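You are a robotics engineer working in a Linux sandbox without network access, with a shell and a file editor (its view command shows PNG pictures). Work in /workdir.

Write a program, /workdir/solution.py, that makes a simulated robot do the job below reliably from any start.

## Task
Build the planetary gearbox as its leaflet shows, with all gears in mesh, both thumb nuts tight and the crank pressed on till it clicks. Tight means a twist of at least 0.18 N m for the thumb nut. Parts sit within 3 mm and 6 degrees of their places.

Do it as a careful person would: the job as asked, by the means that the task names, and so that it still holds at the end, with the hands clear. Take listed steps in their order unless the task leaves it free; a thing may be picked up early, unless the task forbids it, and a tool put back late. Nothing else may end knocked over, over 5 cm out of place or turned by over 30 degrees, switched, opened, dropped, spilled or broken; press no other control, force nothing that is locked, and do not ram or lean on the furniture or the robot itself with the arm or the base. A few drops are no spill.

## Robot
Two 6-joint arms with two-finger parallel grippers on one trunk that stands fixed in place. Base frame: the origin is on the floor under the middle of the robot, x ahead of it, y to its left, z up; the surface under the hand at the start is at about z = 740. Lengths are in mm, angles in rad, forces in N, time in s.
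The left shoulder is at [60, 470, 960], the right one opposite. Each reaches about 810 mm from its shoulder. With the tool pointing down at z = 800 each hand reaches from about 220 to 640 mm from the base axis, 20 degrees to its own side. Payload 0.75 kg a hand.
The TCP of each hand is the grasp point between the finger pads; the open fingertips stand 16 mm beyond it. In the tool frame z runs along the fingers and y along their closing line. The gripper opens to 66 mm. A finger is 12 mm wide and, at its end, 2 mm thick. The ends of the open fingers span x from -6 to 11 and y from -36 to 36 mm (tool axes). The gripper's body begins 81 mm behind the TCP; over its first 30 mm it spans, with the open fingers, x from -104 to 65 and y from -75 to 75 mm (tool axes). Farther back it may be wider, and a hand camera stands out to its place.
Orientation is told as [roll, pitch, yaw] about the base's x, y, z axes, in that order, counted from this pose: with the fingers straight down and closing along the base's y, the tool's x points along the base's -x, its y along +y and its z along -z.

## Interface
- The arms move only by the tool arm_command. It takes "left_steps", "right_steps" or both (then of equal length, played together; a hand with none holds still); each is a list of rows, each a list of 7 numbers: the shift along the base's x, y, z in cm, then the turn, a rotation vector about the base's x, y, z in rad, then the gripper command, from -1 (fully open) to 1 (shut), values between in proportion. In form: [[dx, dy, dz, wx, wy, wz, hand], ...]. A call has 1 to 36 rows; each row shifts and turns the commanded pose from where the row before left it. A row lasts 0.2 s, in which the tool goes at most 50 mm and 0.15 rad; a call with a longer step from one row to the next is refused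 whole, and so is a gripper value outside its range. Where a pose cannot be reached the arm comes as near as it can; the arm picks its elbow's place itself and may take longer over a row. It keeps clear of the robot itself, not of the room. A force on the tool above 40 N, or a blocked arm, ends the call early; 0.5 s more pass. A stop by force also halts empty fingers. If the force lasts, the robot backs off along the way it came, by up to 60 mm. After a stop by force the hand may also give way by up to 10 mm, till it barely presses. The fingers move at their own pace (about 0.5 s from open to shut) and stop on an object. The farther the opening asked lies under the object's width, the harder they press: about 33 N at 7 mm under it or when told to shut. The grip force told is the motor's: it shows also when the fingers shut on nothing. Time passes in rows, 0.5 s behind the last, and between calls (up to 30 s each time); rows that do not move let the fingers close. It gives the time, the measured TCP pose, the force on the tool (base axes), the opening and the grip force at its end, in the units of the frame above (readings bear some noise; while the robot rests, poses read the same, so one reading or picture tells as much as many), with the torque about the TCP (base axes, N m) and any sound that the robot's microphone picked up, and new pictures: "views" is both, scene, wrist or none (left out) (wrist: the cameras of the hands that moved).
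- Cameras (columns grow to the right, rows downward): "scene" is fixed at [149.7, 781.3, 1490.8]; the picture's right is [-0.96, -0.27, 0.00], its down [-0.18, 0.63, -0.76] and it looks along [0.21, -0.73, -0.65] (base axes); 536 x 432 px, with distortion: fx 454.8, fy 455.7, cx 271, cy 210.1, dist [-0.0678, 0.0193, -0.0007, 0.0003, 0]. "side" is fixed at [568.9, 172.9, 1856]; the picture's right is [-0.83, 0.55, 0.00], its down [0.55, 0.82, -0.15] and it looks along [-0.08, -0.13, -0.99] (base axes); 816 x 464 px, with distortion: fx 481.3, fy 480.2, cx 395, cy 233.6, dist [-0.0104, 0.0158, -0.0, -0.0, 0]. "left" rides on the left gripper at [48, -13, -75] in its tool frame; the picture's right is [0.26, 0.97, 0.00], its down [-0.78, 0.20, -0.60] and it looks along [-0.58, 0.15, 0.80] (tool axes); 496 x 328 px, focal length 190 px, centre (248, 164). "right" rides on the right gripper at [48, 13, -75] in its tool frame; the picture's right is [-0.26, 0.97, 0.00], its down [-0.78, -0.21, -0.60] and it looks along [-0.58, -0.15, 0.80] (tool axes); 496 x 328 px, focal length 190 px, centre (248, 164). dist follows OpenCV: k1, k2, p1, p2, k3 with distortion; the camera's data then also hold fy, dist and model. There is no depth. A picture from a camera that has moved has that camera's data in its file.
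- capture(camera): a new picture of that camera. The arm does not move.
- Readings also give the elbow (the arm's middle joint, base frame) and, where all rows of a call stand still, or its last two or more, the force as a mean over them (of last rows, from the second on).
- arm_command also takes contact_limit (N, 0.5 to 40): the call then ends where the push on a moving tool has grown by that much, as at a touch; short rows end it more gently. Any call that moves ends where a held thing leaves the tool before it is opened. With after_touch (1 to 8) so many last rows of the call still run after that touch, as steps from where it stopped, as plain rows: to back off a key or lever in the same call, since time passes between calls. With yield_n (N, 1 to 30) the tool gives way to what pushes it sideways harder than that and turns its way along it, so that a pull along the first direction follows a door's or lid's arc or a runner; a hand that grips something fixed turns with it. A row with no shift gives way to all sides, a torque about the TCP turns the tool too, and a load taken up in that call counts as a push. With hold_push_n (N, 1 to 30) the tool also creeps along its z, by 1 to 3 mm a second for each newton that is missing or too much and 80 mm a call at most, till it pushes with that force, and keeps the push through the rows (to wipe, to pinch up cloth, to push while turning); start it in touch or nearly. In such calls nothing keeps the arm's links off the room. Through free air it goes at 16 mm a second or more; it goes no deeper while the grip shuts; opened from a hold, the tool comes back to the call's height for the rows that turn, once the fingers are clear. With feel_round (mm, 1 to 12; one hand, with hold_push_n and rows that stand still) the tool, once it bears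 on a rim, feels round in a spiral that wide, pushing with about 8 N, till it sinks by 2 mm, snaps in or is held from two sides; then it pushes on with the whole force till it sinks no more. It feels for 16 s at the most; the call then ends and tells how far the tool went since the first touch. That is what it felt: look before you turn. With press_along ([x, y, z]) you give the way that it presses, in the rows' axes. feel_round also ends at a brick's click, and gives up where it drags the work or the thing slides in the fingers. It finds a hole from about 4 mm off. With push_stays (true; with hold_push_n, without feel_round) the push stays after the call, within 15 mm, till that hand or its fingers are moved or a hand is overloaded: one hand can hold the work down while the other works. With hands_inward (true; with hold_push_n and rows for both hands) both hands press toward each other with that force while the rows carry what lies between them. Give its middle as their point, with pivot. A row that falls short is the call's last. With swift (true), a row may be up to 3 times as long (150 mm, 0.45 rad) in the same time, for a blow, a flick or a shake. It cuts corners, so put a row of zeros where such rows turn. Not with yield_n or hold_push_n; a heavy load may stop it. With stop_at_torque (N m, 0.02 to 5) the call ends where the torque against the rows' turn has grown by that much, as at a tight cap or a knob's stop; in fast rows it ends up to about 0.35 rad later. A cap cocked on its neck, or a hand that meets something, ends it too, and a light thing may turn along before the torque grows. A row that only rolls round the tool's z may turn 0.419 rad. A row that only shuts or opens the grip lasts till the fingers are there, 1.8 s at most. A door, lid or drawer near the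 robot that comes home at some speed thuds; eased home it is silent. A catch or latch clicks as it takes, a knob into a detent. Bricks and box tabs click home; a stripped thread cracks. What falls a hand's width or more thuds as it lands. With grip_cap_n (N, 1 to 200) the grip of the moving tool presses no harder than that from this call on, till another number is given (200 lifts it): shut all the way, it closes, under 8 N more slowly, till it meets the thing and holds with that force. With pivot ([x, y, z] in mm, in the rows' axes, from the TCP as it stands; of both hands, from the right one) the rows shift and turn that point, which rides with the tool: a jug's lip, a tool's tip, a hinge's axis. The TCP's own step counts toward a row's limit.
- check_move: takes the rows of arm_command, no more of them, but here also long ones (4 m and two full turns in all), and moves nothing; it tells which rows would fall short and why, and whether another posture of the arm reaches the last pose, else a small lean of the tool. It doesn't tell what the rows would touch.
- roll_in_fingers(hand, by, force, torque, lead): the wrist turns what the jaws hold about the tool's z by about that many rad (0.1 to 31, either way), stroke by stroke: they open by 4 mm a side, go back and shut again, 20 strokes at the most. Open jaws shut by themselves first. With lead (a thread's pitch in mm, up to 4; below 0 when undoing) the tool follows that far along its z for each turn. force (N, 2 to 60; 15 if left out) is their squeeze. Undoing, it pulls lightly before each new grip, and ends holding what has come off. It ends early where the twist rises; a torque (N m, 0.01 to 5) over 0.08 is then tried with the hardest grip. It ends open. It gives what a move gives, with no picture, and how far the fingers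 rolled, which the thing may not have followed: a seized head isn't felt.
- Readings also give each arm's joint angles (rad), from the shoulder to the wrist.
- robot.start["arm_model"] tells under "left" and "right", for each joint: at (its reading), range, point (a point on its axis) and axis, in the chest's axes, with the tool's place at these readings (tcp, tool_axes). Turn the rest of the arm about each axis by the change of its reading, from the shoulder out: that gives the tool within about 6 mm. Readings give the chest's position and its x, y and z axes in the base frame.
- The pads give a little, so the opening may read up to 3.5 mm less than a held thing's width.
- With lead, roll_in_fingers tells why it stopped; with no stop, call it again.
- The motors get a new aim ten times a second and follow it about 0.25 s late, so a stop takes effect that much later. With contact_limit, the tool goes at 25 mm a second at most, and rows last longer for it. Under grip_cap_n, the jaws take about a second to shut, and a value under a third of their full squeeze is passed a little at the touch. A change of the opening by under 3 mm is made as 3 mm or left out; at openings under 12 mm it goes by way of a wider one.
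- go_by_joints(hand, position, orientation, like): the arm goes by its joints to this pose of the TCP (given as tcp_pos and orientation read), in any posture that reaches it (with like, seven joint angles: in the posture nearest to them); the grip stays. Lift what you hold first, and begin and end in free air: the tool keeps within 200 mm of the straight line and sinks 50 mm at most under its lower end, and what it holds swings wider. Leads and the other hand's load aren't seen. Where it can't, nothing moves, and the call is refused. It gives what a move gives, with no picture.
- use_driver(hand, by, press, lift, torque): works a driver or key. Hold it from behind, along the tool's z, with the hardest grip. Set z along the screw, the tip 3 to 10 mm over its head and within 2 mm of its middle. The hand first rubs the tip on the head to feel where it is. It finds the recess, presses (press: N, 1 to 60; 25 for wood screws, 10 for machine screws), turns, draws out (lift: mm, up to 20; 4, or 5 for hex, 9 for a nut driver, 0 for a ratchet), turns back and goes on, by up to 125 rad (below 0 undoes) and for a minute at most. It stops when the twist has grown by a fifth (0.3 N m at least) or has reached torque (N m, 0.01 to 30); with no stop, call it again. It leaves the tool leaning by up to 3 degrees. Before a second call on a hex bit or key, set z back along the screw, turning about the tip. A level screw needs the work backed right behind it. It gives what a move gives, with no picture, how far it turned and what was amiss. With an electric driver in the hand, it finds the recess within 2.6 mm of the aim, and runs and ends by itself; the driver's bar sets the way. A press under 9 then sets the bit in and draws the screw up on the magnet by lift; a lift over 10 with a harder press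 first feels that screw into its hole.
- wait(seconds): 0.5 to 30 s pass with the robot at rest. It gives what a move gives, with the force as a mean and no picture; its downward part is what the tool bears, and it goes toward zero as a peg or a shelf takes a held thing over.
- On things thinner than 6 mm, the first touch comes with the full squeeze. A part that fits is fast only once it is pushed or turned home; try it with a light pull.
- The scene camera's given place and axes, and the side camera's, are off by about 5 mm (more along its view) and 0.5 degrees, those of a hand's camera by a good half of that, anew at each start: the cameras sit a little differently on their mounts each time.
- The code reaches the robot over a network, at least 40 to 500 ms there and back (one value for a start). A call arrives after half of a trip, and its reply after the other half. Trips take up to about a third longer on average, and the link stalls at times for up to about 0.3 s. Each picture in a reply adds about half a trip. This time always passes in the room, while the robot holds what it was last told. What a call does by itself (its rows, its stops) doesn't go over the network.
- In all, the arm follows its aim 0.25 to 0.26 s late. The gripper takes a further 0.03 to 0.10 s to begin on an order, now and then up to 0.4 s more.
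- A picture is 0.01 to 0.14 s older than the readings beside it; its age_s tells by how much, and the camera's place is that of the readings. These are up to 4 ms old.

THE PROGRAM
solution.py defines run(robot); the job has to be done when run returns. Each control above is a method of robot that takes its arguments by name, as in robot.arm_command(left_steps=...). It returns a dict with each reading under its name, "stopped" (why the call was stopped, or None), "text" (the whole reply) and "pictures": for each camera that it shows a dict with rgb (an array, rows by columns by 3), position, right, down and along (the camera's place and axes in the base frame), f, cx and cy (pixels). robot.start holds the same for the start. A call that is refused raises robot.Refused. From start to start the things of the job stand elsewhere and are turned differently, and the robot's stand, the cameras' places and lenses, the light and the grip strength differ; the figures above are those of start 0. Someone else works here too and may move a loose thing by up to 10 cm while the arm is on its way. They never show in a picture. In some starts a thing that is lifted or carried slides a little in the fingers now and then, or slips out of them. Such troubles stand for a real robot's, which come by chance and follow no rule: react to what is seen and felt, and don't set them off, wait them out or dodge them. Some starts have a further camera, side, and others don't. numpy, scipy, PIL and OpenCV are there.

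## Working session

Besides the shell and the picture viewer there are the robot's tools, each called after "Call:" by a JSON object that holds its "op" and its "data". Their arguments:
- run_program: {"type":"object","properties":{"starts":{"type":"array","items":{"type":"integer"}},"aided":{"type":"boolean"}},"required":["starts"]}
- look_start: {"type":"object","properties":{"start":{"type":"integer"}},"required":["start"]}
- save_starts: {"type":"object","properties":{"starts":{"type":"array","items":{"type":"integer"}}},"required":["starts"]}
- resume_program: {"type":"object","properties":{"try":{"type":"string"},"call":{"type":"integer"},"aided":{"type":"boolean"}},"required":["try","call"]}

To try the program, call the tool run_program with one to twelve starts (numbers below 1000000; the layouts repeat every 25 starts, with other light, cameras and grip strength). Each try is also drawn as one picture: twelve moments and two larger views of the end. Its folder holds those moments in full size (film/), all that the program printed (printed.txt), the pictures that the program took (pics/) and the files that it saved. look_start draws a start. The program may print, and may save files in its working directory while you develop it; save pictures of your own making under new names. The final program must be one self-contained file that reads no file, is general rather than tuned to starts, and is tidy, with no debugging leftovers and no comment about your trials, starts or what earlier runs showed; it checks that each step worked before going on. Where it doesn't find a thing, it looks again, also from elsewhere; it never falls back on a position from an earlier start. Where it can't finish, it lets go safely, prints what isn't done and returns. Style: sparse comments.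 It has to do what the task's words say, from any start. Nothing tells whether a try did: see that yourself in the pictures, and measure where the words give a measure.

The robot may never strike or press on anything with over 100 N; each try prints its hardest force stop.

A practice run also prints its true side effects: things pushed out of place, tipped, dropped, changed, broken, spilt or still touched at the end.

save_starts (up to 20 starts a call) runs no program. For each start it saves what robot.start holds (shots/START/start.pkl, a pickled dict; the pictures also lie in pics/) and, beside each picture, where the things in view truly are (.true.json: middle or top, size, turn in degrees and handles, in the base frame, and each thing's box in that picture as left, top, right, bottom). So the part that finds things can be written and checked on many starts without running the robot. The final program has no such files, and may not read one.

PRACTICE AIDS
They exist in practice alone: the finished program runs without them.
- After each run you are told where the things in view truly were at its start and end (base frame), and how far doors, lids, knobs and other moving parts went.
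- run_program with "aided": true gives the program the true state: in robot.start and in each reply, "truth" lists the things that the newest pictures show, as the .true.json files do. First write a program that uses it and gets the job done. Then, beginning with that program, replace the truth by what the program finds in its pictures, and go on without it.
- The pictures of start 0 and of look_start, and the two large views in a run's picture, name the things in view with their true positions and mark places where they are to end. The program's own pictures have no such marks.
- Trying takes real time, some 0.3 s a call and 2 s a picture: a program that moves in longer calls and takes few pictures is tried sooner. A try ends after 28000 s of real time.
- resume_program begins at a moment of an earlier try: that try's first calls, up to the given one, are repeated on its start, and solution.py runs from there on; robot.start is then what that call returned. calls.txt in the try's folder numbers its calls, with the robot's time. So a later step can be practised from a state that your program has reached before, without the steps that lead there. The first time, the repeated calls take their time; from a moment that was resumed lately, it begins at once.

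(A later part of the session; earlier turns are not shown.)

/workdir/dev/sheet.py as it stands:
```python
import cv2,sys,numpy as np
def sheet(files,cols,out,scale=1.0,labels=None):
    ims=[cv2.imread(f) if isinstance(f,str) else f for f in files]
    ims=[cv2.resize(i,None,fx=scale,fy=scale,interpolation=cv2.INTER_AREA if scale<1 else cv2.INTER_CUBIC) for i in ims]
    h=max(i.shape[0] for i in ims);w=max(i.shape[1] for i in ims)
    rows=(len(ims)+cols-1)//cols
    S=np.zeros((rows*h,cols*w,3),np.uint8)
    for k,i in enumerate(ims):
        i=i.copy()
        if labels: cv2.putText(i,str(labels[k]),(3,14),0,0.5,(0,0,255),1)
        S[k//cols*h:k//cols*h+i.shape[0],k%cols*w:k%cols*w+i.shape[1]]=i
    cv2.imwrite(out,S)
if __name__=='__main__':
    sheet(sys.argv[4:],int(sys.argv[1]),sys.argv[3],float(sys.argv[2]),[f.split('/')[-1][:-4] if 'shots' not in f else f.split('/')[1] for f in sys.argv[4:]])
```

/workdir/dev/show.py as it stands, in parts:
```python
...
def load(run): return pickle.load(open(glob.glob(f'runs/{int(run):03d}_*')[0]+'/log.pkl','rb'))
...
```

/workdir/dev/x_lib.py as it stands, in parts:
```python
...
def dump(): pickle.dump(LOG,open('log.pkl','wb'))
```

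```bash
mkdir -p /workdir/src; cd /workdir; cat > src/a_geom.py <<'E'
"""Builds the planetary gearbox with two soft arms, guided by the hand cameras."""
import cv2
import numpy as np
from scipy.optimize import least_squares
from scipy.spatial import ConvexHull
from scipy.spatial.transform import Rotation

PI = np.pi
DEG = PI / 180
TABLE = 740.0
UP = np.array([0.0, 0.0, 1.0])
DOWN = np.diag([-1.0, 1.0, -1.0])
norm = np.linalg.norm


# ---------------------------------------------------------------- poses

def rot(w):
    return cv2.Rodrigues(np.asarray(w, float))[0]


def rotvec(R):
    return Rotation.from_matrix(R).as_rotvec()


def rot_y(a):
    return rot([0, a, 0])


def rot_z(a):
    return rot([0, 0, a])


def pose(p=(0, 0, 0), R=None):
    T = np.eye(4)
    T[:3, 3] = p
    if R is not None:
        T[:3, :3] = R
    return T


def flat_pose(x, y, z=TABLE, yaw=0.0):
    return pose([x, y, z], rot_z(yaw))


def inv(T):
    return pose(-T[:3, :3].T @ T[:3, 3], T[:3, :3].T)


def apply(T, P):
    return np.asarray(P, float) @ T[:3, :3].T + T[:3, 3]


def nudged(T, x):
    """T shifted by x[:3] and turned by x[3:], in its own axes."""
    return T @ pose(x[:3], rot(x[3:]))


def offset(A, B):
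    D = inv(A) @ B
    return np.r_[D[:3, 3], rotvec(D[:3, :3])]


def shifted(T, d):
    return pose(d) @ T


def turned(T, w, about):
    return pose(about) @ pose(R=rot(w)) @ pose(-np.asarray(about, float)) @ T


def unit(v):
    return v / (norm(v, axis=-1, keepdims=True) + 1e-12)


def wrap(a, period=2 * PI):
    return (a + period / 2) % period - period / 2


def heading(v):
    return np.arctan2(v[1], v[0])


def yaw_of(T):
    return heading(T[:, 0])


def tilt_of(T):
    return np.arccos(np.clip(T[2, 2], -1, 1))


def polar(r, a):
    return np.array([r * np.cos(a), r * np.sin(a), 0.0])


def aligning(a, b):
    """The shortest rotation vector that takes direction a to b."""
    axis = np.cross(a, b)
    return unit(axis) * np.arctan2(norm(axis), np.dot(a, b))

E
cat > src/b_shape.py <<'E'

# ---------------------------------------------------------------- shapes

class Shape:
    """A part made of upright cylinders (x, y, r, z0, z1), convex blocks and bores.

    It keeps sample points along its edges, and voxels to tell what it hides."""
    CELL = 0.5

    def __init__(self, paint, rounds=(), blocks=(), bores=(), metal=(), spacing=1.6):
        self.paint, self.spacing = paint, spacing
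        self.rounds = [(*c, True) for c in rounds] + [(*c, False) for c in metal]
        corners = [np.array([[x - r, y - r, z0], [x + r, y + r, z1]]) for x, y, r, z0, z1, _ in self.rounds]
        corners = np.vstack(corners + list(blocks))
        self.low, self.high = corners.min(0), corners.max(0)
        self.origin = self.low - 2 * self.CELL
        self.solid = np.zeros(((self.high - self.origin) / self.CELL).astype(int) + 3, bool)
        edges = []
        for x, y, r, z0, z1, painted in self.rounds:
            self._fill_round(x, y, r, z0, z1, True)
            edges += [self._rim(x, y, r, z0, 1, -1, painted), self._rim(x, y, r, z1, 1, 1, painted)]
        cut = [(x, y, r, z0, z1, False) for x, y, r, z0, z1 in bores]
        for c in cut:
            self._fill_round(*c)
        for block in blocks:
            edges += self._add_block(block)
        for c in cut:
            if c[2] < 20:
                self._fill_round(*c)
        for x, y, r, z0, z1 in bores:
            edges += [self._rim(x, y, r, z0, -1, -1, True), self._rim(x, y, r, z1, -1, 1, True)]
        edges = np.vstack(edges)
        P, N1, N2 = edges[:, :3], edges[:, 6:9], edges[:, 9:12]
        free = ~self.holds(P + 0.7 * N1 - 0.3 * N2) & ~self.holds(P + 0.7 * N2 - 0.3 * N1)
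        blunt = (N1 * N2).sum(1) > 0.5
        self.edges = edges[np.where(blunt, ~self.holds(P + 0.6 * unit(N1 + N2)), free)]

    def _cells(self, low, high):
        a, b = ((np.array([low, high]) - self.origin) / self.CELL).astype(int)
        box = tuple(slice(max(i, 0), min(j + 1, n)) for i, j, n in zip(a, b, self.solid.shape))
        axes = [(np.arange(s.start, s.stop) + 0.5) * self.CELL + o for s, o in zip(box, self.origin)]
        return self.solid[box], np.meshgrid(*axes, indexing="ij", sparse=True)

    def _fill_round(self, x, y, r, z0, z1, value):
        cells, (X, Y, Z) = self._cells([x - r, y - r, z0], [x + r, y + r, z1])
        cells[((X - x) ** 2 + (Y - y) ** 2 < r * r) & (Z > z0) & (Z < z1)] = value

    def _rim(self, x, y, r, z, outward, upward, painted):
        a = np.linspace(0, 2 * PI, max(16, int(2 * PI * r / self.spacing)), endpoint=False)
        c, s, o = np.cos(a), np.sin(a), np.zeros(len(a))
        return np.c_[x + r * c, y + r * s, o + z, -s, c, o, outward * c, outward * s, o, o, o, o + upward, o + painted]

    def _add_block(self, V):
        hull = ConvexHull(V)
        cells, (X, Y, Z) = self._cells(V.min(0), V.max(0))
        inside = True
        for a, b, c, d in np.unique(hull.equations.round(5), axis=0):
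            inside = inside & (a * X + b * Y + c * Z + d < 0)
        cells |= inside
        edges = []
        for i, others in enumerate(hull.neighbors):
            for j in others[others > i]:
                n1, n2 = hull.equations[i, :3], hull.equations[j, :3]
                if n1 @ n2 < 0.99:
                    a, b = V[np.intersect1d(hull.simplices[i], hull.simplices[j])]
                    n = int(norm(b - a) / self.spacing + 0.3)
                    along = (np.arange(n)[:, None] + 0.5) / max(n, 1)
                    edges.append(np.c_[a + along * (b - a), np.tile(np.r_[unit(b - a), n1, n2, 1], (n, 1))])
        return edges

    def holds(self, P):
        i = ((P - self.origin) / self.CELL).astype(np.int32)
        np.clip(i, 0, np.array(self.solid.shape, np.int32) - 1, out=i)
        return self.solid[i[..., 0], i[..., 1], i[..., 2]]

    def blocks_rays(self, eye, P, beyond=False):
        """Whether the part lies on the way from the eye to each point (or behind it)."""
        length = norm(P - eye, axis=1)
        D = (P - eye) / length[:, None] + 1e-9
        a, b = (self.low - eye) / D, (self.high - eye) / D
        near, far = np.maximum(np.minimum(a, b).max(1), 0), np.maximum(a, b).min(1)
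        near, far = (np.maximum(near, length), far) if beyond else (near, np.minimum(far, length))
        hit = np.zeros(len(P), bool)
        k = np.flatnonzero(far > near)
        if len(k):
            n = int(min((far - near)[k].max() / 0.9, 70)) + 2
            t = near[k, None] + (far - near)[k, None] * np.linspace(0, 1, n)
            hit[k] = self.holds(eye + t[..., None] * D[k, None]).any(1)
        return hit

    def outline(self, eye):
        """The edge points seen from the eye: place, tangent, outward direction, and whether
        the part's paint ends there."""
        rows = [self.edges]
        for x, y, r, z0, z1, painted in self.rounds:
            d = eye[:2] - [x, y]
            if norm(d) > r + 1:
                z = np.arange(z0 + 1, z1 - 0.5, self.spacing)
                for side in (-1, 1):
                    n = polar(1, heading(d) + side * np.arccos(r / norm(d)))
                    toward = 0.1 * np.r_[unit(d), 0]
                    row = np.r_[x + r * n[0], y + r * n[1], 0, UP, n + toward, n - toward, painted]
                    rows.append(row + np.outer(z, np.eye(13)[2]))
        E = np.vstack(rows)
        view = unit(eye - E[:, :3])
        f1, f2 = (E[:, 6:9] * view).sum(1), (E[:, 9:12] * view).sum(1)
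        rim = (f1 > 0) != (f2 > 0)
        crease = (np.minimum(f1, f2) > 0.15) & ((E[:, 6:9] * E[:, 9:12]).sum(1) < 0.3)
        keep = (rim | crease) & (np.abs((E[:, 3:6] * view).sum(1)) < 0.97)
        E, view, rim = E[keep], view[keep], rim[keep]
        P, mean = E[:, :3], unit(E[:, 6:9] + E[:, 9:12])
        out = unit(np.cross(E[:, 3:6], view))
        out *= np.where((out * mean).sum(1) < 0, -1, 1)[:, None]
        probe = P + 0.6 * np.where(rim[:, None], out, mean)
        seen = ~self.blocks_rays(eye, probe)
        border = rim & (E[:, 12] > 0) & ~self.blocks_rays(eye, probe + 0.3 * out, beyond=True)
        return P[seen], E[seen, 3:6], out[seen], border[seen]


def slab(outline, z0, z1):
    return np.array([[x, y, z] for z in (z0, z1) for x, y in outline], float)


def around(block, n, phase=0.0):
    return [block @ rot_z(phase + 2 * PI * k / n).T for k in range(n)]


def tooth(root, tip, root_half, tip_half, z0, z1, point=2.0, drop=1.5):
    """A tooth on the x axis, with pointed ends."""
    flanks = slab([(root, -root_half), (root, root_half), (tip, -tip_half), (tip, tip_half)], z0 + point, z1 - point)
    return np.vstack([flanks, [[root, 0, z0], [root, 0, z1], [tip, 0, z0 + drop], [tip, 0, z1 - drop]]])

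E
cat > src/c_parts.py <<'E'

# ---------------------------------------------------------------- the parts

STUD_X, PIN_R = 62.0, 30.0
D = dict(plate=6.0, spacer_r=8.0, spacer_h=28.0, stud_r=3.0, stud_h=92.0, post_r=5.0, post_h=60.0, sx=62.0,
         root=11.6, tip=17.0, rh=1.9, th=0.5, point=2.0, drop=1.5, pl_hole=5.4, pl_phase=0.0,
         ring_r=54.0, ring_root=47.8, ring_tip=42.6, rrh=2.6, rth=0.7, ear_r=8.3, ear_hole=3.5, ring_phase=0.0, rpoint=2.0, rdrop=1.5,
         g_r=24.0, g_h=12.0, g_p0=13.0, g_p1=19.0, g_top=30.0, pin=4.0, pin_r=30.0, arm_end=36.0, arm_w=6.0, arm_root=13.0, arm_w0=11.5, hub_r=17.0, c_hole=5.4,
         r_p0=16.0, r_p1=22.0, r_top=33.0, r_phase=0.0,
         s_h=15.0, s_r1=9.0, s_h1=25.0, s_r2=6.0, s_top=36.0, s_phase=0.0,
         b_hole=5.3, b_r=12.0, b_h=9.0, br_hole=9.5, br_ear=3.5, n_r=12.5, n_z=3.0, n_hole=3.3,
         k_hub=12.0, k_hub_h=12.0, k_len=34.0, k_w=8.0, k_a0=2.0, k_a1=9.0, k_knob=7.0, k_top=32.0, k_hole=6.2)


def build(name, D=D):
    from types import SimpleNamespace
    d = SimpleNamespace(**D)

    def gear(z1, phase):
        return around(tooth(d.root - 0.5, d.tip, d.rh, d.th, 0, z1, d.point, d.drop), 12, phase)

    def arms(z0, z1):
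        return around(slab([(d.arm_root - 8, -d.arm_w0), (d.arm_root - 8, d.arm_w0), (d.arm_end, -d.arm_w), (d.arm_end, d.arm_w)], z0, z1), 3)

    def pins(z0, z1):
        return [(*polar(d.pin_r, k * 2 * PI / 3)[:2], d.pin, z0, z1) for k in range(3)]

    def rect(x, y, z):
        return slab([(-x, -y), (x, -y), (x, y), (-x, y)], 0, z)
    if name == "base":
        studs = [(s * d.sx, 0, r, z0, z1) for s in (-1, 1) for r, z0, z1 in ((d.spacer_r, d.plate, d.spacer_h), (d.stud_r, d.spacer_h, d.stud_h))]
        return Shape(None, studs + [(0, 0, d.post_r, d.plate, d.post_h)], [rect(78, 55, d.plate)], spacing=2.5)
    if name == "bearing":
        return Shape(None, [(0, 0, d.b_r, 0, d.b_h)], bores=[(0, 0, d.b_hole, 0, d.b_h)], spacing=1.0)
    if name == "planet":
        return Shape("yellow", [(0, 0, d.root, 0, 14)], gear(14, d.pl_phase), [(0, 0, d.pl_hole, 0, 14)], spacing=1.3)
    if name == "ring":
        return Shape("blue", [(0, 0, d.ring_r, 0, 20)] + [(s * d.sx, 0, d.ear_r, 0, 20) for s in (-1, 1)],
                     around(tooth(d.ring_root + 0.5, d.ring_tip, d.rrh, d.rth, 0, 20, d.rpoint, d.rdrop), 36, d.ring_phase),
                     [(0, 0, d.ring_root, 0, 20)] + [(s * d.sx, 0, d.ear_hole, 0, 20) for s in (-1, 1)], spacing=2.2)
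    if name == "green":
        return Shape("green", [(0, 0, d.g_r, 0, d.g_h), (0, 0, d.hub_r, d.g_h, d.g_p1)], arms(d.g_p0, d.g_p1), [(0, 0, d.c_hole, 0, d.g_p1)], pins(d.g_p1, d.g_top))
    if name == "red":
        return Shape("red", [(0, 0, d.root, 0, d.r_p0), (0, 0, d.hub_r, d.r_p0, d.r_p1)], arms(d.r_p0, d.r_p1) + gear(d.r_p0 + 1, d.r_phase),
                     [(0, 0, d.c_hole, 0, d.r_p1)], pins(d.r_p1, d.r_top))
    if name == "sun":
        return Shape(None, [(0, 0, d.root, 0, d.s_h), (0, 0, d.s_r1, d.s_h, d.s_h1), (0, 0, d.s_r2, d.s_h1, d.s_top)], gear(d.s_h, d.s_phase), spacing=1.3)
    if name == "bridge":
        return Shape("black", blocks=[rect(72, 18, 8)], bores=[(0, 0, d.br_hole, 0, 8)] + [(s * d.sx, 0, d.br_ear, 0, 8) for s in (-1, 1)], spacing=2.0)
    if name == "nut":
        return Shape("black", [(0, 0, d.n_r, d.n_z, 14)], bores=[(0, 0, d.n_hole, 0, 14)], metal=[(0, 0, 8, 0, d.n_z)], spacing=1.0)
    if name == "crank":
        return Shape("orange", [(0, 0, d.k_hub, 0, d.k_hub_h), (d.k_len, 0, d.k_w, d.k_a0, d.k_a1), (d.k_len, 0, d.k_knob, d.k_a1, d.k_top)],
                     [slab([(5, -d.k_w), (5, d.k_w), (d.k_len, -d.k_w), (d.k_len, d.k_w)], d.k_a0, d.k_a1)], [(0, 0, d.k_hole, 0, d.k_hub_h)], spacing=1.2)


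SHAPES = {n: build(n) for n in "base bearing planet ring green red sun bridge nut crank".split()}

E
python3 - <<'E'
import sys,numpy as np,cv2,pickle,json
# colours of the parts against the table, over the saved starts
out={}
for s in range(40):
    d=pickle.load(open(f'shots/{s}/start.pkl','rb'))
    for h in('left','right'):
        im=d['pictures'][h]['rgb'].astype(float)
        top=im[:110].reshape(-1,3);g=top[(top.std(1)/top.mean(1)<0.15)&(top.mean(1)>70)];w=np.median(g,0)
        out.setdefault('table',[]).append(w)
        for t in json.load(open(f'shots/{s}/pics/000_{h}.true.json'))['things']:
            if 'box' not in t: continue
            l,tp,r,b=t['box']
            if b>110 or r-l<12 or b-tp<12: continue
            px=(im[tp:b+1,l:r+1]/w).reshape(-1,3);k=px.std(1)/(px.mean(1)+.1)
            if t['name'] in('thumb nut','bridge bar'): k=-px.mean(1)
            if t['name'] in('sun gear','gearbox base'): k=px.mean(1)
            out.setdefault(t['name'],[]).append(np.median(px[k>np.percentile(k,75)],0))
np.set_printoptions(precision=2,suppress=True)
for k,v in out.items(): print(k,len(v),np.median(v,0),np.min(v,0),np.max(v,0))
E
```

```text
table 80 [153. 157. 150.] [115. 120. 116.] [194. 205. 202.]
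thrust bearing 18 [0.87 0.85 0.89] [0.44 0.4  0.37] [1.63 1.45 1.56]
geared carrier 26 [1.19 0.51 0.51] [1.   0.37 0.36] [1.37 0.66 0.67]
planet gear 130 [0.99 0.8  0.26] [0.6  0.47 0.07] [1.55 1.32 0.58]
bridge bar 54 [0.51 0.52 0.54] [0.35 0.38 0.41] [0.68 0.7  0.73]
gearbox base 10 [1.4  1.43 1.53] [0.98 0.98 1.03] [1.59 1.56 1.65]
ring gear 21 [0.23 0.38 0.66] [0.2  0.33 0.57] [0.64 0.82 1.24]
sun gear 39 [1.24 1.24 1.25] [0.99 0.99 0.99] [1.46 1.46 1.49]
hand crank 1 [0.99 0.52 0.24] [0.99 0.52 0.24] [0.99 0.52 0.24]
pulley carrier 11 [0.46 0.89 0.56] [0.41 0.77 0.49] [0.5  0.93 0.6 ]
thumb nut 7 [0.32 0.33 0.35] [0.24 0.26 0.27] [0.49 0.51 0.53]<stdin>:8: RuntimeWarning: invalid value encountered in divide
```

```bash
cd /workdir; cat > src/d_vision.py <<'E'

# ---------------------------------------------------------------- pictures

def ramp(x, low, high):
    return np.clip((x - low) / (high - low), 0, 1)


def sample(image, uv):
    flat = uv.reshape(len(uv), -1, 2).astype(np.float32)
    out = cv2.remap(image, flat, None, cv2.INTER_LINEAR, borderMode=cv2.BORDER_REPLICATE)
    return out.reshape(uv.shape[:-1] + image.shape[2:])


class Picture:
    """A picture, white balanced so that the table top reads 1."""

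    def __init__(self, shot):
        self.read = pose(shot["position"], np.c_[shot["right"], shot["down"], shot["along"]])
        self.f, self.centre = shot["f"], np.array([shot["cx"], shot["cy"]]) - 0.5
        self.raw = shot["rgb"].astype(np.float32)
        self.size = np.array(self.raw.shape[1::-1])
        pixels = self.raw[::3, ::3].reshape(-1, 3)
        level = pixels.mean(1)
        grey = pixels[(np.ptp(pixels, axis=1) < 0.22 * level) & (level > 85) & (level < 235)]
        self.white = np.median(grey, 0) if len(grey) > 200 else np.full(3, 150, np.float32)
        self.rgb = self.raw / self.white
        self.free = np.ones(self.raw.shape[:2], np.float32)
        self._paints = {}

    def project(self, Q):
        return Q[..., :2] / np.maximum(Q[..., 2:], 1.0) * self.f + self.centre

    def rays(self, uv):
        uv = (np.asarray(uv, float) - self.centre) / self.f
        return unit(np.concatenate([uv, np.ones(uv.shape[:-1] + (1,))], -1))

    def inside(self, uv, margin=2):
        return ((uv > margin) & (uv < self.size - 1 - margin)).all(-1)

    def paint(self, name):
        """How much each pixel looks like that paint, from 0 to 1."""
        if name not in self._paints:
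            r, g, b = cv2.split(cv2.GaussianBlur(self.rgb, (0, 0), 0.6))
            top = np.maximum(np.maximum(r, g), b) + 0.08
            hue = (g - b) / np.maximum(r - b, 0.02)
            self._paints[name] = {
                "yellow": lambda: ramp((r - b) / top, 0.18, 0.38) * ramp(hue, 0.48, 0.6) * ramp(hue, 1.2, 1.05),
                "orange": lambda: ramp((r - b) / top, 0.25, 0.45) * ramp(hue, 0.15, 0.24) * ramp(hue, 0.58, 0.48),
                "red": lambda: ramp((r - g) / top, 0.15, 0.33) * ramp(hue, 0.24, 0.14),
                "green": lambda: ramp((g - r) / top, 0.12, 0.28) * ramp((g - b) / top, 0.08, 0.18),
                "blue": lambda: ramp((b - r) / top, 0.2, 0.38) * ramp((b - g) / top, 0.1, 0.2),
                "black": lambda: ramp(top, 0.9, 0.6),
            }[name]().astype(np.float32)
        return self._paints[name]


class Edges:
    """The places across a model's edges where the picture has an edge."""
    STEP, PEAKS = 0.5, 4

    def __init__(self, pic, T, parts, screens, reach):
        eye, found = inv(T)[:3, 3], []
        for shape, place in parts:
            P, along, out, border = shape.outline(apply(inv(place), eye))
            P, along, out = apply(place, P), along @ place[:3, :3].T, out @ place[:3, :3].T
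            Q = apply(T, P)
            uv = pic.project(Q)
            keep = pic.inside(uv, 3) & (Q[:, 2] > 15)
            if keep.any():
                keep &= sample(pic.free, uv[:, None])[:, 0] > 0.5
            for other, spot in [*parts, *screens]:
                if spot is not place and keep.any():
                    back = inv(spot)
                    keep[keep] = ~other.blocks_rays(apply(back, eye), apply(back, P[keep] + 0.7 * out[keep]))
            if keep.any():
                P, uv = P[keep], uv[keep]
                t = unit(pic.project(apply(T, P + 0.1 * along[keep])) - uv)
                n = t[:, ::-1] * [1, -1]
                n *= np.sign(((pic.project(apply(T, P + 0.1 * out[keep])) - uv) * n).sum(1) + 1e-9)[:, None]
                found.append((P, uv, n, *self._peaks(pic, uv, n, t, reach, shape.paint, border[keep])))
        self.count = sum(len(f[0]) for f in found)
        if found:
            self.P, self.uv, self.n, self.at, self.power, self.worth = map(np.concatenate, zip(*found))

    def _peaks(self, pic, uv, n, t, reach, paint, border):
        s = np.arange(-reach - 2, reach + 2.1, self.STEP)
        line = uv[:, None] + s[:, None] * n[:, None]
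        colour = sum(sample(pic.rgb, line + k * t[:, None]) for k in (-0.7, 0, 0.7)) / 3
        slope = norm(colour[:, 2:] - colour[:, :-2], axis=2) / (2 * self.STEP * np.sqrt(3))
        slope = cv2.GaussianBlur(slope, (5, 1), 0.9)[:, 2:-2]
        power = slope ** 2 / (slope ** 2 + (0.035 * (colour[:, 3:-3].mean(2) + 0.3)) ** 2)
        worth = np.ones(len(uv))
        if paint:
            like = sample(pic.paint(paint), line)
            within, beyond = like[:, :-6], like[:, 6:]
            power *= np.where(border[:, None], 0.05 + 0.95 * within * (1 - 0.75 * beyond),
                              0.05 + 0.95 * np.maximum(within, beyond))
            worth[~border] = 0.6
        power *= (sample(pic.free, line[:, 3:-3]) > 0.5) & pic.inside(line[:, 3:-3], 1)
        a, b, c = slope[:, :-2], slope[:, 1:-1], slope[:, 2:]
        power = power[:, 1:-1] * ((b > a) & (b >= c)) * (0.5 + 0.5 * b / (b.max(1, keepdims=True) + 1e-6))
        at = s[4:-4] + self.STEP * np.clip(0.5 * (a - c) / np.minimum(a - 2 * b + c, -1e-9), -1, 1)
        best = np.argsort(-power, axis=1)[:, :self.PEAKS]
        return np.take_along_axis(at, best, 1), np.take_along_axis(power, best, 1), worth

    def pull(self, pic, T, width):
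        """Residuals across the edges at pose T, their weights and their Jacobian."""
        Q = apply(T, self.P)
        gap = self.at - ((pic.project(Q) - self.uv) * self.n).sum(1)[:, None]
        w = self.power * np.exp(-0.5 * (gap / width) ** 2)
        mass = w.sum(1)
        residual = (w * gap).sum(1) / (mass + 1e-9)
        g = np.c_[self.n, -(self.n * Q[:, :2]).sum(1) / Q[:, 2]] * (pic.f / Q[:, 2:]) @ T[:3, :3]
        return residual, self.worth * 1.2 * mass / (mass + 0.2), np.c_[g, np.cross(self.P, g)], w.max(1)


class Fit:
    def __init__(self, T, score=0.0, count=0, info=None):
        self.T, self.score, self.count = T, score, count
        self.info = np.zeros((6, 6)) if info is None else info


def fit_pose(pic, parts, T, spread, screens=(), reaches=(8, 4, 2), prior=None):
    """Fits rigidly joined (shape, place) parts to a picture. T takes their frame to the
    camera's; spread is its doubt in mm and rad along their axes. The screens, given in
    the camera's frame, only hide."""
    prior = T if prior is None else prior
    stiff = np.diag(np.asarray(spread, float) ** -2.0)
    for reach in reaches:
        edges = Edges(pic, T, parts, [(s, inv(T) @ place) for s, place in screens], reach + 1)
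        if edges.count < 12:
            return Fit(T)
        for width in np.maximum(reach * np.array([0.6, 0.6, 0.5, 0.4, 0.3, 0.3]), 0.7):
            r, w, J, near = edges.pull(pic, T, width)
            w = w / (1 + 0.4 * width ** 2)
            info = J.T @ (J * w[:, None])
            T = nudged(T, np.linalg.solve(info + stiff, J.T @ (w * r) + stiff @ offset(T, prior)))
    near = edges.pull(pic, T, 0.9)[3]
    return Fit(T, float(np.average(near, weights=edges.worth)), edges.count, info)

E
cat > dev/ov.py <<'E'
import sys,glob,pickle,os
sys.path.insert(0,'dev')
for f in sorted(glob.glob('/workdir/src/[a-d]_*.py')): exec(open(f).read())
from sheet import sheet
np.set_printoptions(precision=2,suppress=True,linewidth=200)
def load(run): return pickle.load(open(glob.glob(f'/workdir/runs/{int(run):03d}_*')[0]+'/log.pkl','rb'))
NAMES={'gearbox base':'base','thrust bearing':'bearing','pulley carrier':'green','geared carrier':'red','ring gear':'ring','planet gear':'planet','sun gear':'sun','bridge bar':'bridge','thumb nut':'nut','hand crank':'crank'}
def true_pose(t):
    n=NAMES[t['name']];S=SHAPES[n];R=rot_z(t['yaw']*DEG)
    c=(S.low+S.high)/2
    if n in('green','red'): c=np.array([5.5,0,c[2]])
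    p=np.array(t['centre'])-R@c
    p[2]=t['foot_top_z'][0]
    return n,pose(p,R)
def overlay(pic,items,box=None,size=500,gamma=0.8,pad=12):
    pts=[]
    for S,T in items:
        P,a,o,b=S.outline(inv(T)[:3,3]);Q=apply(T,P);k=Q[:,2]>10;pts.append((pic.project(Q[k]),b[k]))
    if box is None:
        a=np.vstack([p for p,b in pts]);a=a[pic.inside(a,0)]
        if not len(a): a=np.array([[0,0],pic.size])
        c=(a.min(0)+a.max(0))/2;r=np.ptp(a,axis=0).max()/2+pad;s=size/(2*r);W=H=size
    else: c=(pic.size-1)/2;s=box;W,H=(pic.size*s).astype(int)
    M=np.array([[s,0,W/2-s*c[0]],[0,s,H/2-s*c[1]]])
    im=cv2.warpAffine(pic.raw[:,:,::-1],M,(W,H),flags=cv2.INTER_CUBIC)
    im=(255*(np.clip(im,0,255)/255.)**gamma).astype(np.uint8)
    for uv,b in pts:
        for (u,v),bb in zip(uv@M[:,:2].T+M[:,2],b):
            if abs(u)<5000 and abs(v)<5000: cv2.circle(im,(int(u*8),int(v*8)),8,(255,0,255) if bb else (255,255,0),-1,cv2.LINE_AA,3)
    return im
def dark_free(pic):
    m=(pic.raw.max(2)<85).astype(np.uint8);m[:95]=0
    n,lab=cv2.connectedComponents(m);ids=set(lab[-1])|set(lab[110:,0])|set(lab[110:,-1]);ids.discard(0)
    pic.free=1-cv2.dilate(np.isin(lab,list(ids)).astype(np.float32),np.ones((7,7)))
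E
cat > dev/cal5.py <<'E'
exec(open('dev/ov.py').read())
import time
L=load(5)
tr={}
for r in L:
    for t in r.get('truth',[]): tr.setdefault((t['name'],round(t['centre'][0]/12),round(t['centre'][1]/12)),t)
parts=[(SHAPES[n],T) for n,T in (true_pose(t) for t in tr.values() if t['name']!='hand crank')]
print(len(parts))
W=pose([450,50,740]);parts=[(s,inv(W)@T) for s,T in parts]
E={'left':np.zeros(6),'right':np.zeros(6)};ims=[];out={}
for i,r in enumerate(L):
    if not r.get('pictures'): continue
    h=r['hand'];pic=Picture(r['pictures'][h]);dark_free(pic)
    tool=pose(r[h+'_tcp_pos'],Rotation.from_euler('xyz',r[h+'_orientation']).as_matrix()@DOWN)
    mount=inv(tool)@pic.read
    t=time.time();best=None
    for e in (E[h],np.zeros(6)):
        cam=nudged(tool,e)@mount
        # fit in a frame at the TCP
        F=pose(tool[:3,3]);pp=[(s,inv(F)@W@T) for s,T in parts]
        f=fit_pose(pic,pp,inv(cam)@F,[6,6,6,.05,.05,.05],reaches=(20,12,6,3,2))
        if best is None or f.score>best.score: best=f
    f=best;cam=F@inv(f.T);true=cam@inv(mount);e=offset(tool,true)
    if f.score>0.3:E[h]=e
    print(i,h,r['tag'],f'{f.score:.2f}',f.count,'tool',e[:3],e[3:]/DEG,'q',np.delete(r[h+'_joint angles'],2),f'{time.time()-t:.1f}')
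    out[i]=(cam,f.score)
    ims.append(overlay(pic,[(s,f.T@T) for s,T in pp],box=1.3))
pickle.dump(out,open('dev/cal5.pkl','wb'))
sheet(ims[:6]+ims[9:12],3,'dev/v/a.png')
E
python3 dev/cal5.py
```

```text
17
4 left base 0.55 2380 tool [ 2.2   0.01 -3.58] [ 4.08 -1.4  -3.  ] q [ 0.75  0.78  0.84  0.    1.52 -0.01] 1.0
6 left base 0.52 2337 tool [ 2.22 -0.82 -3.48] [ 3.87 -1.37 -3.77] q [ 0.76  0.7   1.12 -0.01  1.32  0.  ] 1.1
8 left base 0.58 1450 tool [ 1.99 -1.11 -3.04] [ 3.19  2.62 -4.03] q [ 0.71  0.7   1.12 -0.01  1.32  0.96] 0.9
10 left base 0.68 1850 tool [ 4.42 -0.33 -1.78] [-0.38  3.76 -4.29] q [0.7  0.59 1.32 0.   1.23 1.95] 0.9
12 left base 0.58 2235 tool [ 0.29 -1.34 -2.01] [ 0.56 -3.99 -3.89] q [ 0.8   0.72  1.12  0.    1.32 -0.95] 1.0
14 left base 0.59 1937 tool [ 0.07  1.09 -2.76] [-3.   -2.67 -4.14] q [ 0.8   0.58  1.33  0.    1.23 -1.96] 1.0
16 left base 0.56 1390 tool [7.6  3.21 0.  ] [ 1.09  1.67 -5.61] q [ 0.97  0.4   1.77 -0.6   0.73  1.33] 0.9
18 left base 0.44 1185 tool [11.04 11.26 -1.52] [-0.98  2.65 -4.91] q [ 1.13  0.51  2.01 -1.36  0.7   2.21] 1.0
20 left base 0.52 1668 tool [12.6   9.04  2.39] [-1.17  1.46 -5.1 ] q [ 1.06  0.46  1.94 -1.26  0.68  2.01] 0.9
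24 left ring 0.67 1100 tool [ 2.36 -1.48 -0.46] [ 2.1  -1.72 -5.65] q [ 0.48  0.29  2.06  0.    0.79 -0.01] 0.8
26 left ring 0.65 1277 tool [ 2.06 -0.73 -0.35] [ 1.86 -1.65 -5.92] q [ 0.49  0.27  2.2  -0.    0.67  0.01] 0.8
28 left ring 0.65 967 tool [ 2.4  -0.18 -0.54] [ 2.39  0.95 -5.84] q [ 0.41  0.26  2.2  -0.01  0.68  0.94] 0.7
30 left ring 0.55 3581 tool [ 1.88 -1.32 -0.86] [-0.09 -2.84 -5.88] q [ 0.57  0.27  2.2   0.    0.68 -0.93] 1.3
32 left ring 0.24 1425 tool [ 11.64  12.85 -15.82] [  2.18   2.77 -11.08] q [ 0.97  0.23  2.74 -1.97  0.61  2.9 ] 0.8
34 left ring 0.43 1337 tool [ 14.98   5.42 -19.28] [-2.69  2.94 -6.88] q [ 0.65  0.19  2.85 -2.8   0.59  3.05] 0.9
38 left nut 0.69 101 tool [-0.52  1.98 -1.48] [ 2.94  0.83 -7.31] q [ 0.12  0.99  0.88 -0.    1.28 -0.  ] 0.6
40 left nut 0.54 191 tool [ 0.51  0.07 -1.25] [ 1.21  0.81 -4.89] q [ 0.12  0.88  1.1  -0.    1.16 -0.  ] 0.7
42 left nut 0.54 219 tool [-0.02  1.55 -1.92] [ 4.87  3.08 -4.42] q [0.11 0.91 1.04 0.   1.19 0.99] 0.7
44 left nut 0.34 322 tool [ 0.02  0.9  -0.29] [ 1.86  2.82 -2.12] q [ 0.14  0.94  1.04 -0.    1.19 -0.99] 0.7
46 left nut 0.25 440 tool [ 0.37 21.4  -3.45] [ 7.32  5.9  -2.43] q [-0.03  0.66  1.77  1.31  0.41 -1.8 ] 0.7
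48 left nut 0.03 168 tool [-3.66 -0.14 -1.4 ] [ 2.48 -2.75  0.9 ] q [ 0.1   0.62  1.85  2.28  0.02 -2.28] 0.6
50 left nut 0.11 178 tool [-0.   -2.55 19.14] [ 3.68  1.08 -1.82] q [ 0.11  0.63  1.98  3.05  0.41 -3.07] 0.6
54 left bridge 0.49 1658 tool [14.19 -2.23 -2.07] [ 3.35  1.67 -5.03] q [ 1.09  0.65  1.51  3.04 -0.96 -3.06] 0.9
56 left bridge 0.54 1964 tool [11.4   6.49 -2.07] [ 0.4   3.37 -4.91] q [ 1.08  0.65  1.49  3.04 -1.   -2.23] 1.1
58 left bridge 0.49 1547 tool [13.95 -4.06 -4.29] [ 2.15  2.38 -4.88] q [ 1.11  0.65  1.49  3.04 -1.   -3.06] 1.0
60 left bridge 0.41 1712 tool [ 15.28   4.73 -12.09] [-2.59  1.78 -7.2 ] q [ 1.24  0.48  2.02  2.18 -0.36 -1.72] 1.0
66 right planet 0.44 2204 tool [ 3.14  1.75 -2.51] [-2.11 -2.28  3.74] q [ 0.74  0.37  2.08 -0.    0.69 -0.  ] 1.1
68 right planet 0.44 2206 tool [ 2.58  1.38 -2.04] [-2.17 -2.24  3.78] q [ 0.74  0.33  2.18  0.01  0.63 -0.01] 1.1
70 right planet 0.46 2434 tool [ 0.74 -0.96 -3.44] [ 0.76 -3.02  3.7 ] q [ 0.77  0.34  2.16  0.01  0.64 -0.99] 1.1
72 right planet 0.50 794 tool [ 5.98  0.89 -1.78] [-2.91  0.9   3.83] q [ 0.72  0.35  2.15 -0.01  0.64  0.99] 0.7
74 right planet 0.25 956 tool [  9.67 -13.76   5.61] [-4.19  1.33  1.04] q [ 1.05  0.33  2.59 -2.11  0.57  2.85] 0.6
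76 right planet 0.34 1318 tool [ 22.18  -7.06 -19.33] [3.22 1.81 4.41] q [ 0.78  0.31  2.67 -3.05  0.53  3.06] 0.9
78 right planet 0.28 1428 tool [ 17.79 -16.91 -11.5 ] [2.32 1.43 2.23] q [ 0.78  0.42  2.74 -3.06  0.87  3.06] 0.7
82 right bearing 0.47 3201 tool [ 9.93 -1.36 -7.15] [-0.57  0.6   4.36] q [ 0.76 -0.1   2.57 -2.15  0.03  2.12] 0.9
84 right bearing 0.47 3068 tool [ 8.65 -0.56 -7.1 ] [-0.67  0.46  4.28] q [ 0.76 -0.09  2.56 -2.04  0.03  2.  ] 0.9
86 right bearing 0.48 2813 tool [ 8.01 -0.09 -7.52] [-0.66  0.28  4.41] q [ 0.75 -0.07  2.54 -1.91  0.02  1.85] 0.9
88 right bearing 0.51 814 tool [ 6.23 -0.36 -3.29] [-3.81  1.69  3.  ] q [0.69 0.64 1.61 0.   0.9  0.99] 0.6
90 right bearing 0.39 649 tool [13.47 -8.7  -5.99] [1.09 2.37 4.48] q [ 0.91  0.52  2.15 -1.78  0.44  2.37] 0.5
92 right bearing 0.36 1155 tool [ 14.12 -11.3   -7.33] [0.98 1.37 4.09] q [ 0.73  0.48  2.23 -3.05  0.26  3.05] 0.6
94 right bearing 0.33 860 tool [ 15.75 -16.78 -11.08] [1.25 0.99 2.62] q [ 0.73  0.55  2.34 -3.06  0.65  3.06] 0.6
98 right red 0.48 2940 tool [13.81  3.7  -5.54] [-2.56  0.55  3.22] q [ 0.86  0.56  1.56 -3.06 -0.88  3.06] 0.9
100 right red 0.47 3074 tool [14.19  4.56 -4.61] [-3.    0.76  2.9 ] q [ 0.89  0.62  1.51 -3.06 -0.96  3.06] 1.0
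102 right red 0.50 1997 tool [ 5.03 10.44 -3.02] [-2.47 -2.39  2.66] q [ 0.92  0.67  1.45 -3.06 -1.03  2.17] 0.8
104 right red 0.48 2828 tool [13.78  5.3  -4.23] [-3.21  0.79  2.7 ] q [ 0.91  0.67  1.46 -3.06 -1.    3.06] 0.9
106 right red 0.46 2835 tool [13.72  4.47 -4.57] [-3.11  0.83  2.92] q [ 0.9   0.66  1.5  -3.06 -0.95  3.06] 0.9
108 right red 0.43 2797 tool [-0.6 -1.3 -7.1] [ 1.14 -2.69  3.74] q [ 0.73  0.48  2.04 -1.64 -0.43  1.09] 0.8
110 right red 0.44 2241 tool [ -0.06 -13.8   -6.54] [ 3.16 -2.14  3.61] q [ 0.93  0.5   2.25 -0.   -0.5  -0.  ] 0.8
114 right sun 0.45 2741 tool [ 3.28  5.62 -4.66] [-2.77 -2.21  2.67] q [ 1.11  0.66  1.44  0.    1.04 -0.  ] 0.9
116 right sun 0.43 2728 tool [ 2.43  4.65 -2.3 ] [-2.67 -2.4   2.81] q [1.11 0.59 1.57 0.   0.98 0.  ] 0.9
118 right sun 0.47 904 tool [-1.56 -1.07 -2.93] [-0.3  -4.61  2.83] q [ 1.13  0.61  1.54 -0.01  0.98 -0.99] 0.6
120 right sun 0.44 2555 tool [ 7.93  2.76 -3.53] [-3.5   1.39  2.86] q [1.09 0.63 1.54 0.   0.98 0.99] 1.1
122 right sun 0.46 2680 tool [10.11 -3.02 -4.36] [-0.28  1.86  4.21] q [ 1.27  0.44  2.08 -1.43  0.39  1.99] 1.0
124 right sun 0.49 1853 tool [11.92 -6.38 -4.94] [1.32 1.18 4.14] q [ 1.12  0.41  2.18 -3.08  0.11  3.08] 1.1
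126 right sun 0.46 2109 tool [10.5  -9.96 -6.01] [2.44 1.64 3.45] q [ 1.12  0.43  2.29 -3.06  0.44  3.06] 1.1
130 right green 0.39 856 tool [13.03 -5.71 -9.95] [ 0.32 -0.72  2.58] q [ 0.7   0.91  1.13 -3.06 -0.5   3.06] 0.6
132 right green 0.37 914 tool [  6.8   -3.07 -10.  ] [ 0.06 -0.76  2.39] q [ 0.63  0.91  1.19 -2.54 -0.45  2.29] 0.6
134 right green 0.39 746 tool [ 17.07  -4.73 -18.28] [2.54 0.57 4.65] q [ 0.7   0.9   1.25 -3.06 -0.31  3.05] 0.6
136 right green 0.41 1095 tool [ 11.36 -12.97  -9.84] [1.83 0.56 3.66] q [ 0.72  0.84  1.49 -3.08  0.1   3.08] 0.7
140 right crank 0.45 1045 tool [18.43  0.7  -4.73] [-2.2  -1.15  2.64] q [ 0.6   0.85  0.97 -3.06 -0.99  3.06] 0.6
142 right crank 0.44 1024 tool [18.25  0.23 -4.89] [-2.2  -1.2   2.73] q [ 0.6   0.85  1.   -3.06 -0.95  3.06] 0.7
144 right crank 0.35 612 tool [ 1.31 -3.61 -5.19] [-1.02 -2.47  3.02] q [ 0.42  0.75  1.55 -2.1  -0.46  1.64] 0.6
146 right crank 0.24 775 tool [ 16.91 -25.06  -9.83] [-1.34 -9.23  2.33] q [ 0.58  0.7   1.8   0.01 -0.27 -0.  ] 0.6
```

View /workdir/dev/v/a.png

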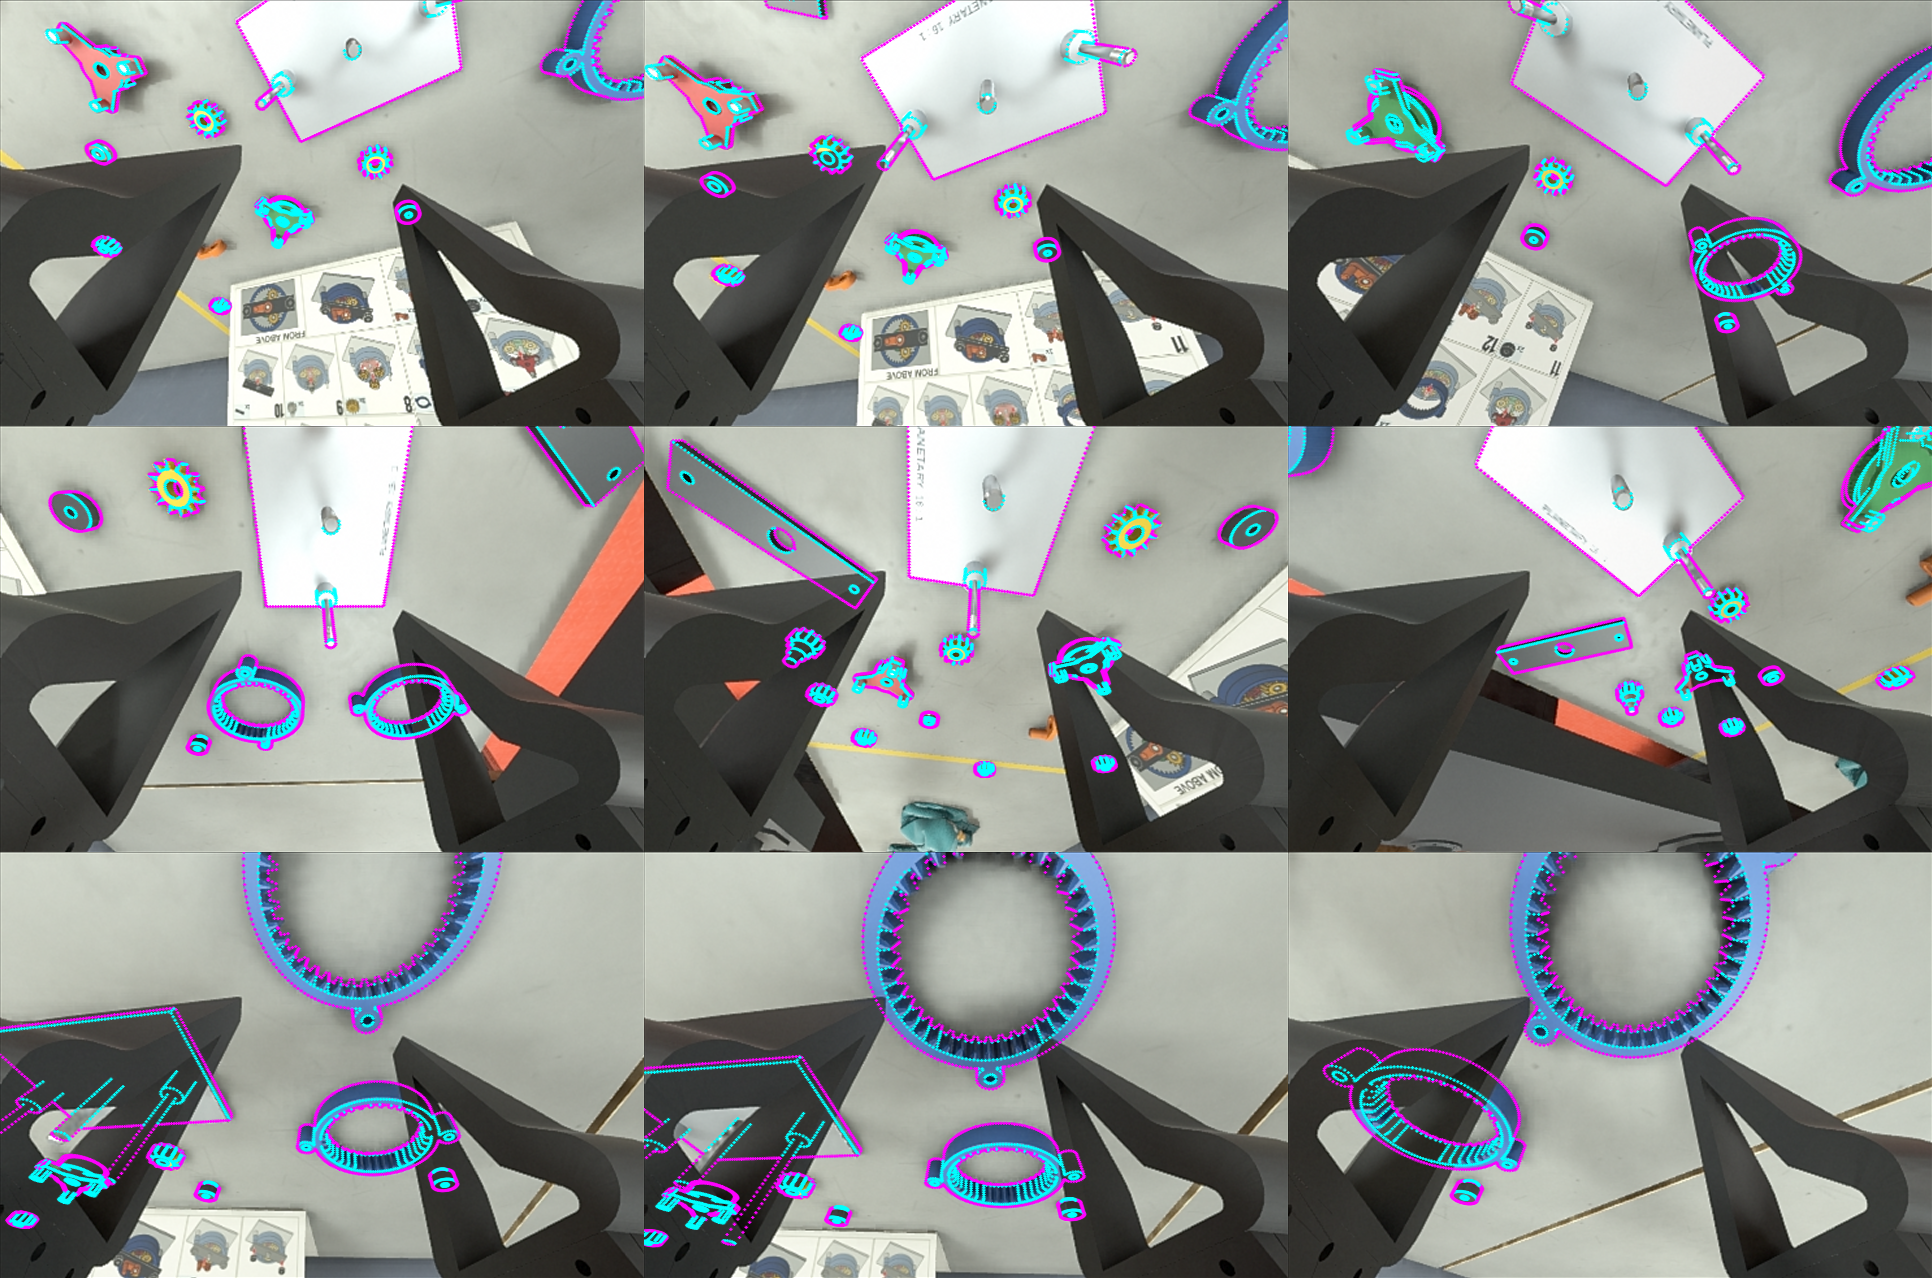

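```bash
cd /workdir; cat > dev/cal5b.py <<'E'
exec(open('dev/ov.py').read())
L=load(5);C=pickle.load(open('dev/cal5.pkl','rb'))
SH={'left':np.array([60,470,960.]),'right':np.array([60,-470,960.])};SG={'left':-1,'right':1}
def fk(h,q,x=None):
    s=SG[h]
    R=rot_z(s*q[0])@rot_y(q[1]); p=SH[h]+R@[60,0,300]
    R=R@rot_y(q[2]); p=p+R@[0,0,300]
    R=R@rot_z(s*q[3])@rot_y(q[4])@rot_z(s*q[5])
    return pose(p+R@[0,0,200],R)
for h in SH:
    S=[]
    for i,(cam,sc) in C.items():
        r=L[i]
        if r['hand']!=h or sc<0.42 or r['tag'] in('nut',) or i==34: continue
        tool=pose(r[h+'_tcp_pos'],Rotation.from_euler('xyz',r[h+'_orientation']).as_matrix()@DOWN)
        pic=Picture(r['pictures'][h]);mount=inv(tool)@pic.read
        q=np.delete(r[h+'_joint angles'],2)
        q=least_squares(lambda q:offset(fk(h,q),tool)*[1,1,1,200,200,200],q).x
        S.append((i,q,cam@inv(mount)))
    def model(x,q,lvl):
        dq=x[:6].copy()
        if lvl>=1:
            a=q[1];b=a+q[2];T=fk(h,q);rad=polar(1,SG[h]*q[0]);tz=T[:3,2]@rad
            dq[1]+=x[9]*(np.sin(a+.2)*1.0+np.sin(b)*0.6+tz*.2);dq[2]+=x[10]*(np.sin(b)+tz*.33)
            ax=rot_z(SG[h]*q[0])@rot_y(b)@rot_z(SG[h]*q[3]);tau=np.cross(T[:3,2],-UP)
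            dq[4]+=x[11]*(tau@ax[:,1]);dq[3]+=x[12]*SG[h]*(tau@ax[:,2])
        T=fk(h,q+dq)@pose(x[6:9])
        if lvl>=2: T=T@pose(R=rot([x[13],x[14],0]))
        if lvl>=3: T=pose(x[15:18])@T
        return T
    for lvl in range(4):
        f=lambda x:np.r_[np.concatenate([offset(model(x,q,lvl),T)*[1,1,1,200,200,200] for i,q,T in S]),x*1e-3]
        r=least_squares(f,np.zeros(18),loss='soft_l1');x=r.x;e=r.fun[:-18].reshape(-1,6)
        print(h,lvl,len(S),'off',x[:6]/DEG,'mount',x[6:9],'sag',x[9:13]/DEG,x[13:15]/DEG,x[15:],'\n    rms',np.sqrt((e[:,:3]**2).mean(0)),np.sqrt((e[:,3:]**2).mean(0))/200/DEG)
E
python3 dev/cal5b.py
```

```text
left 0 16 off [-1.14 -1.03  1.24  3.69 -1.61  1.77] mount [2.84 0.02 0.87] sag [0. 0. 0. 0.] [0. 0.] [0. 0. 0.] 
    rms [1.63 1.2  1.04] [0.4  0.44 0.14]
left 1 16 off [-1.14 -0.21  0.35  3.7  -1.66  1.78] mount [ 2.87 -0.03  0.21] sag [-0.63  1.05 -0.4  -0.17] [0. 0.] [0. 0. 0.] 
    rms [1.43 1.24 0.97] [0.4  0.45 0.14]
left 2 16 off [-1.17  0.02  0.33  3.78 -1.67  1.71] mount [ 2.75 -0.05 -0.64] sag [-0.7   1.02 -0.02  0.  ] [-0.17 -0.28] [0. 0. 0.] 
    rms [1.12 1.22 0.96] [0.38 0.42 0.13]
left 3 16 off [-1.25  0.17  0.09  3.87 -1.62  1.63] mount [ 2.29 -0.25 -5.26] sag [-0.52  0.49 -0.68 -1.34] [-0.26 -0.06] [-2.95  2.13 -4.91] 
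    rms [0.51 0.75 1.08] [0.34 0.34 0.12]
right 0 24 off [-0.77 -1.26  1.06  3.68 -1.64 -0.01] mount [ 5.38 -1.26  1.78] sag [0. 0. 0. 0.] [0. 0.] [0. 0. 0.] 
    rms [2.59 1.45 1.88] [0.47 0.76 0.11]
right 1 24 off [-0.8  -2.23  1.35  3.72 -1.68 -0.07] mount [ 5.3  -1.15  1.77] sag [ 0.78 -0.25 -0.02  0.69] [0. 0.] [0. 0. 0.] 
    rms [2.17 1.37 1.24] [0.48 0.85 0.11]
right 2 24 off [-0.77 -1.94  1.28  3.96 -1.7  -0.21] mount [ 4.45 -1.65  0.6 ] sag [ 0.67 -0.15  0.22  0.95] [ 0.41 -0.47] [0. 0. 0.] 
    rms [1.97 1.42 1.12] [0.4  0.75 0.13]
right 3 24 off [-1.22 -0.04 -0.85  3.88 -1.64 -0.55] mount [ 3.97 -1.86 -0.24] sag [ 0.06  0.45  0.27 -0.36] [ 0.25 -0.05] [-8.78 -4.13  0.85] 
    rms [0.91 0.68 0.82] [0.27 0.67 0.1 ]
```

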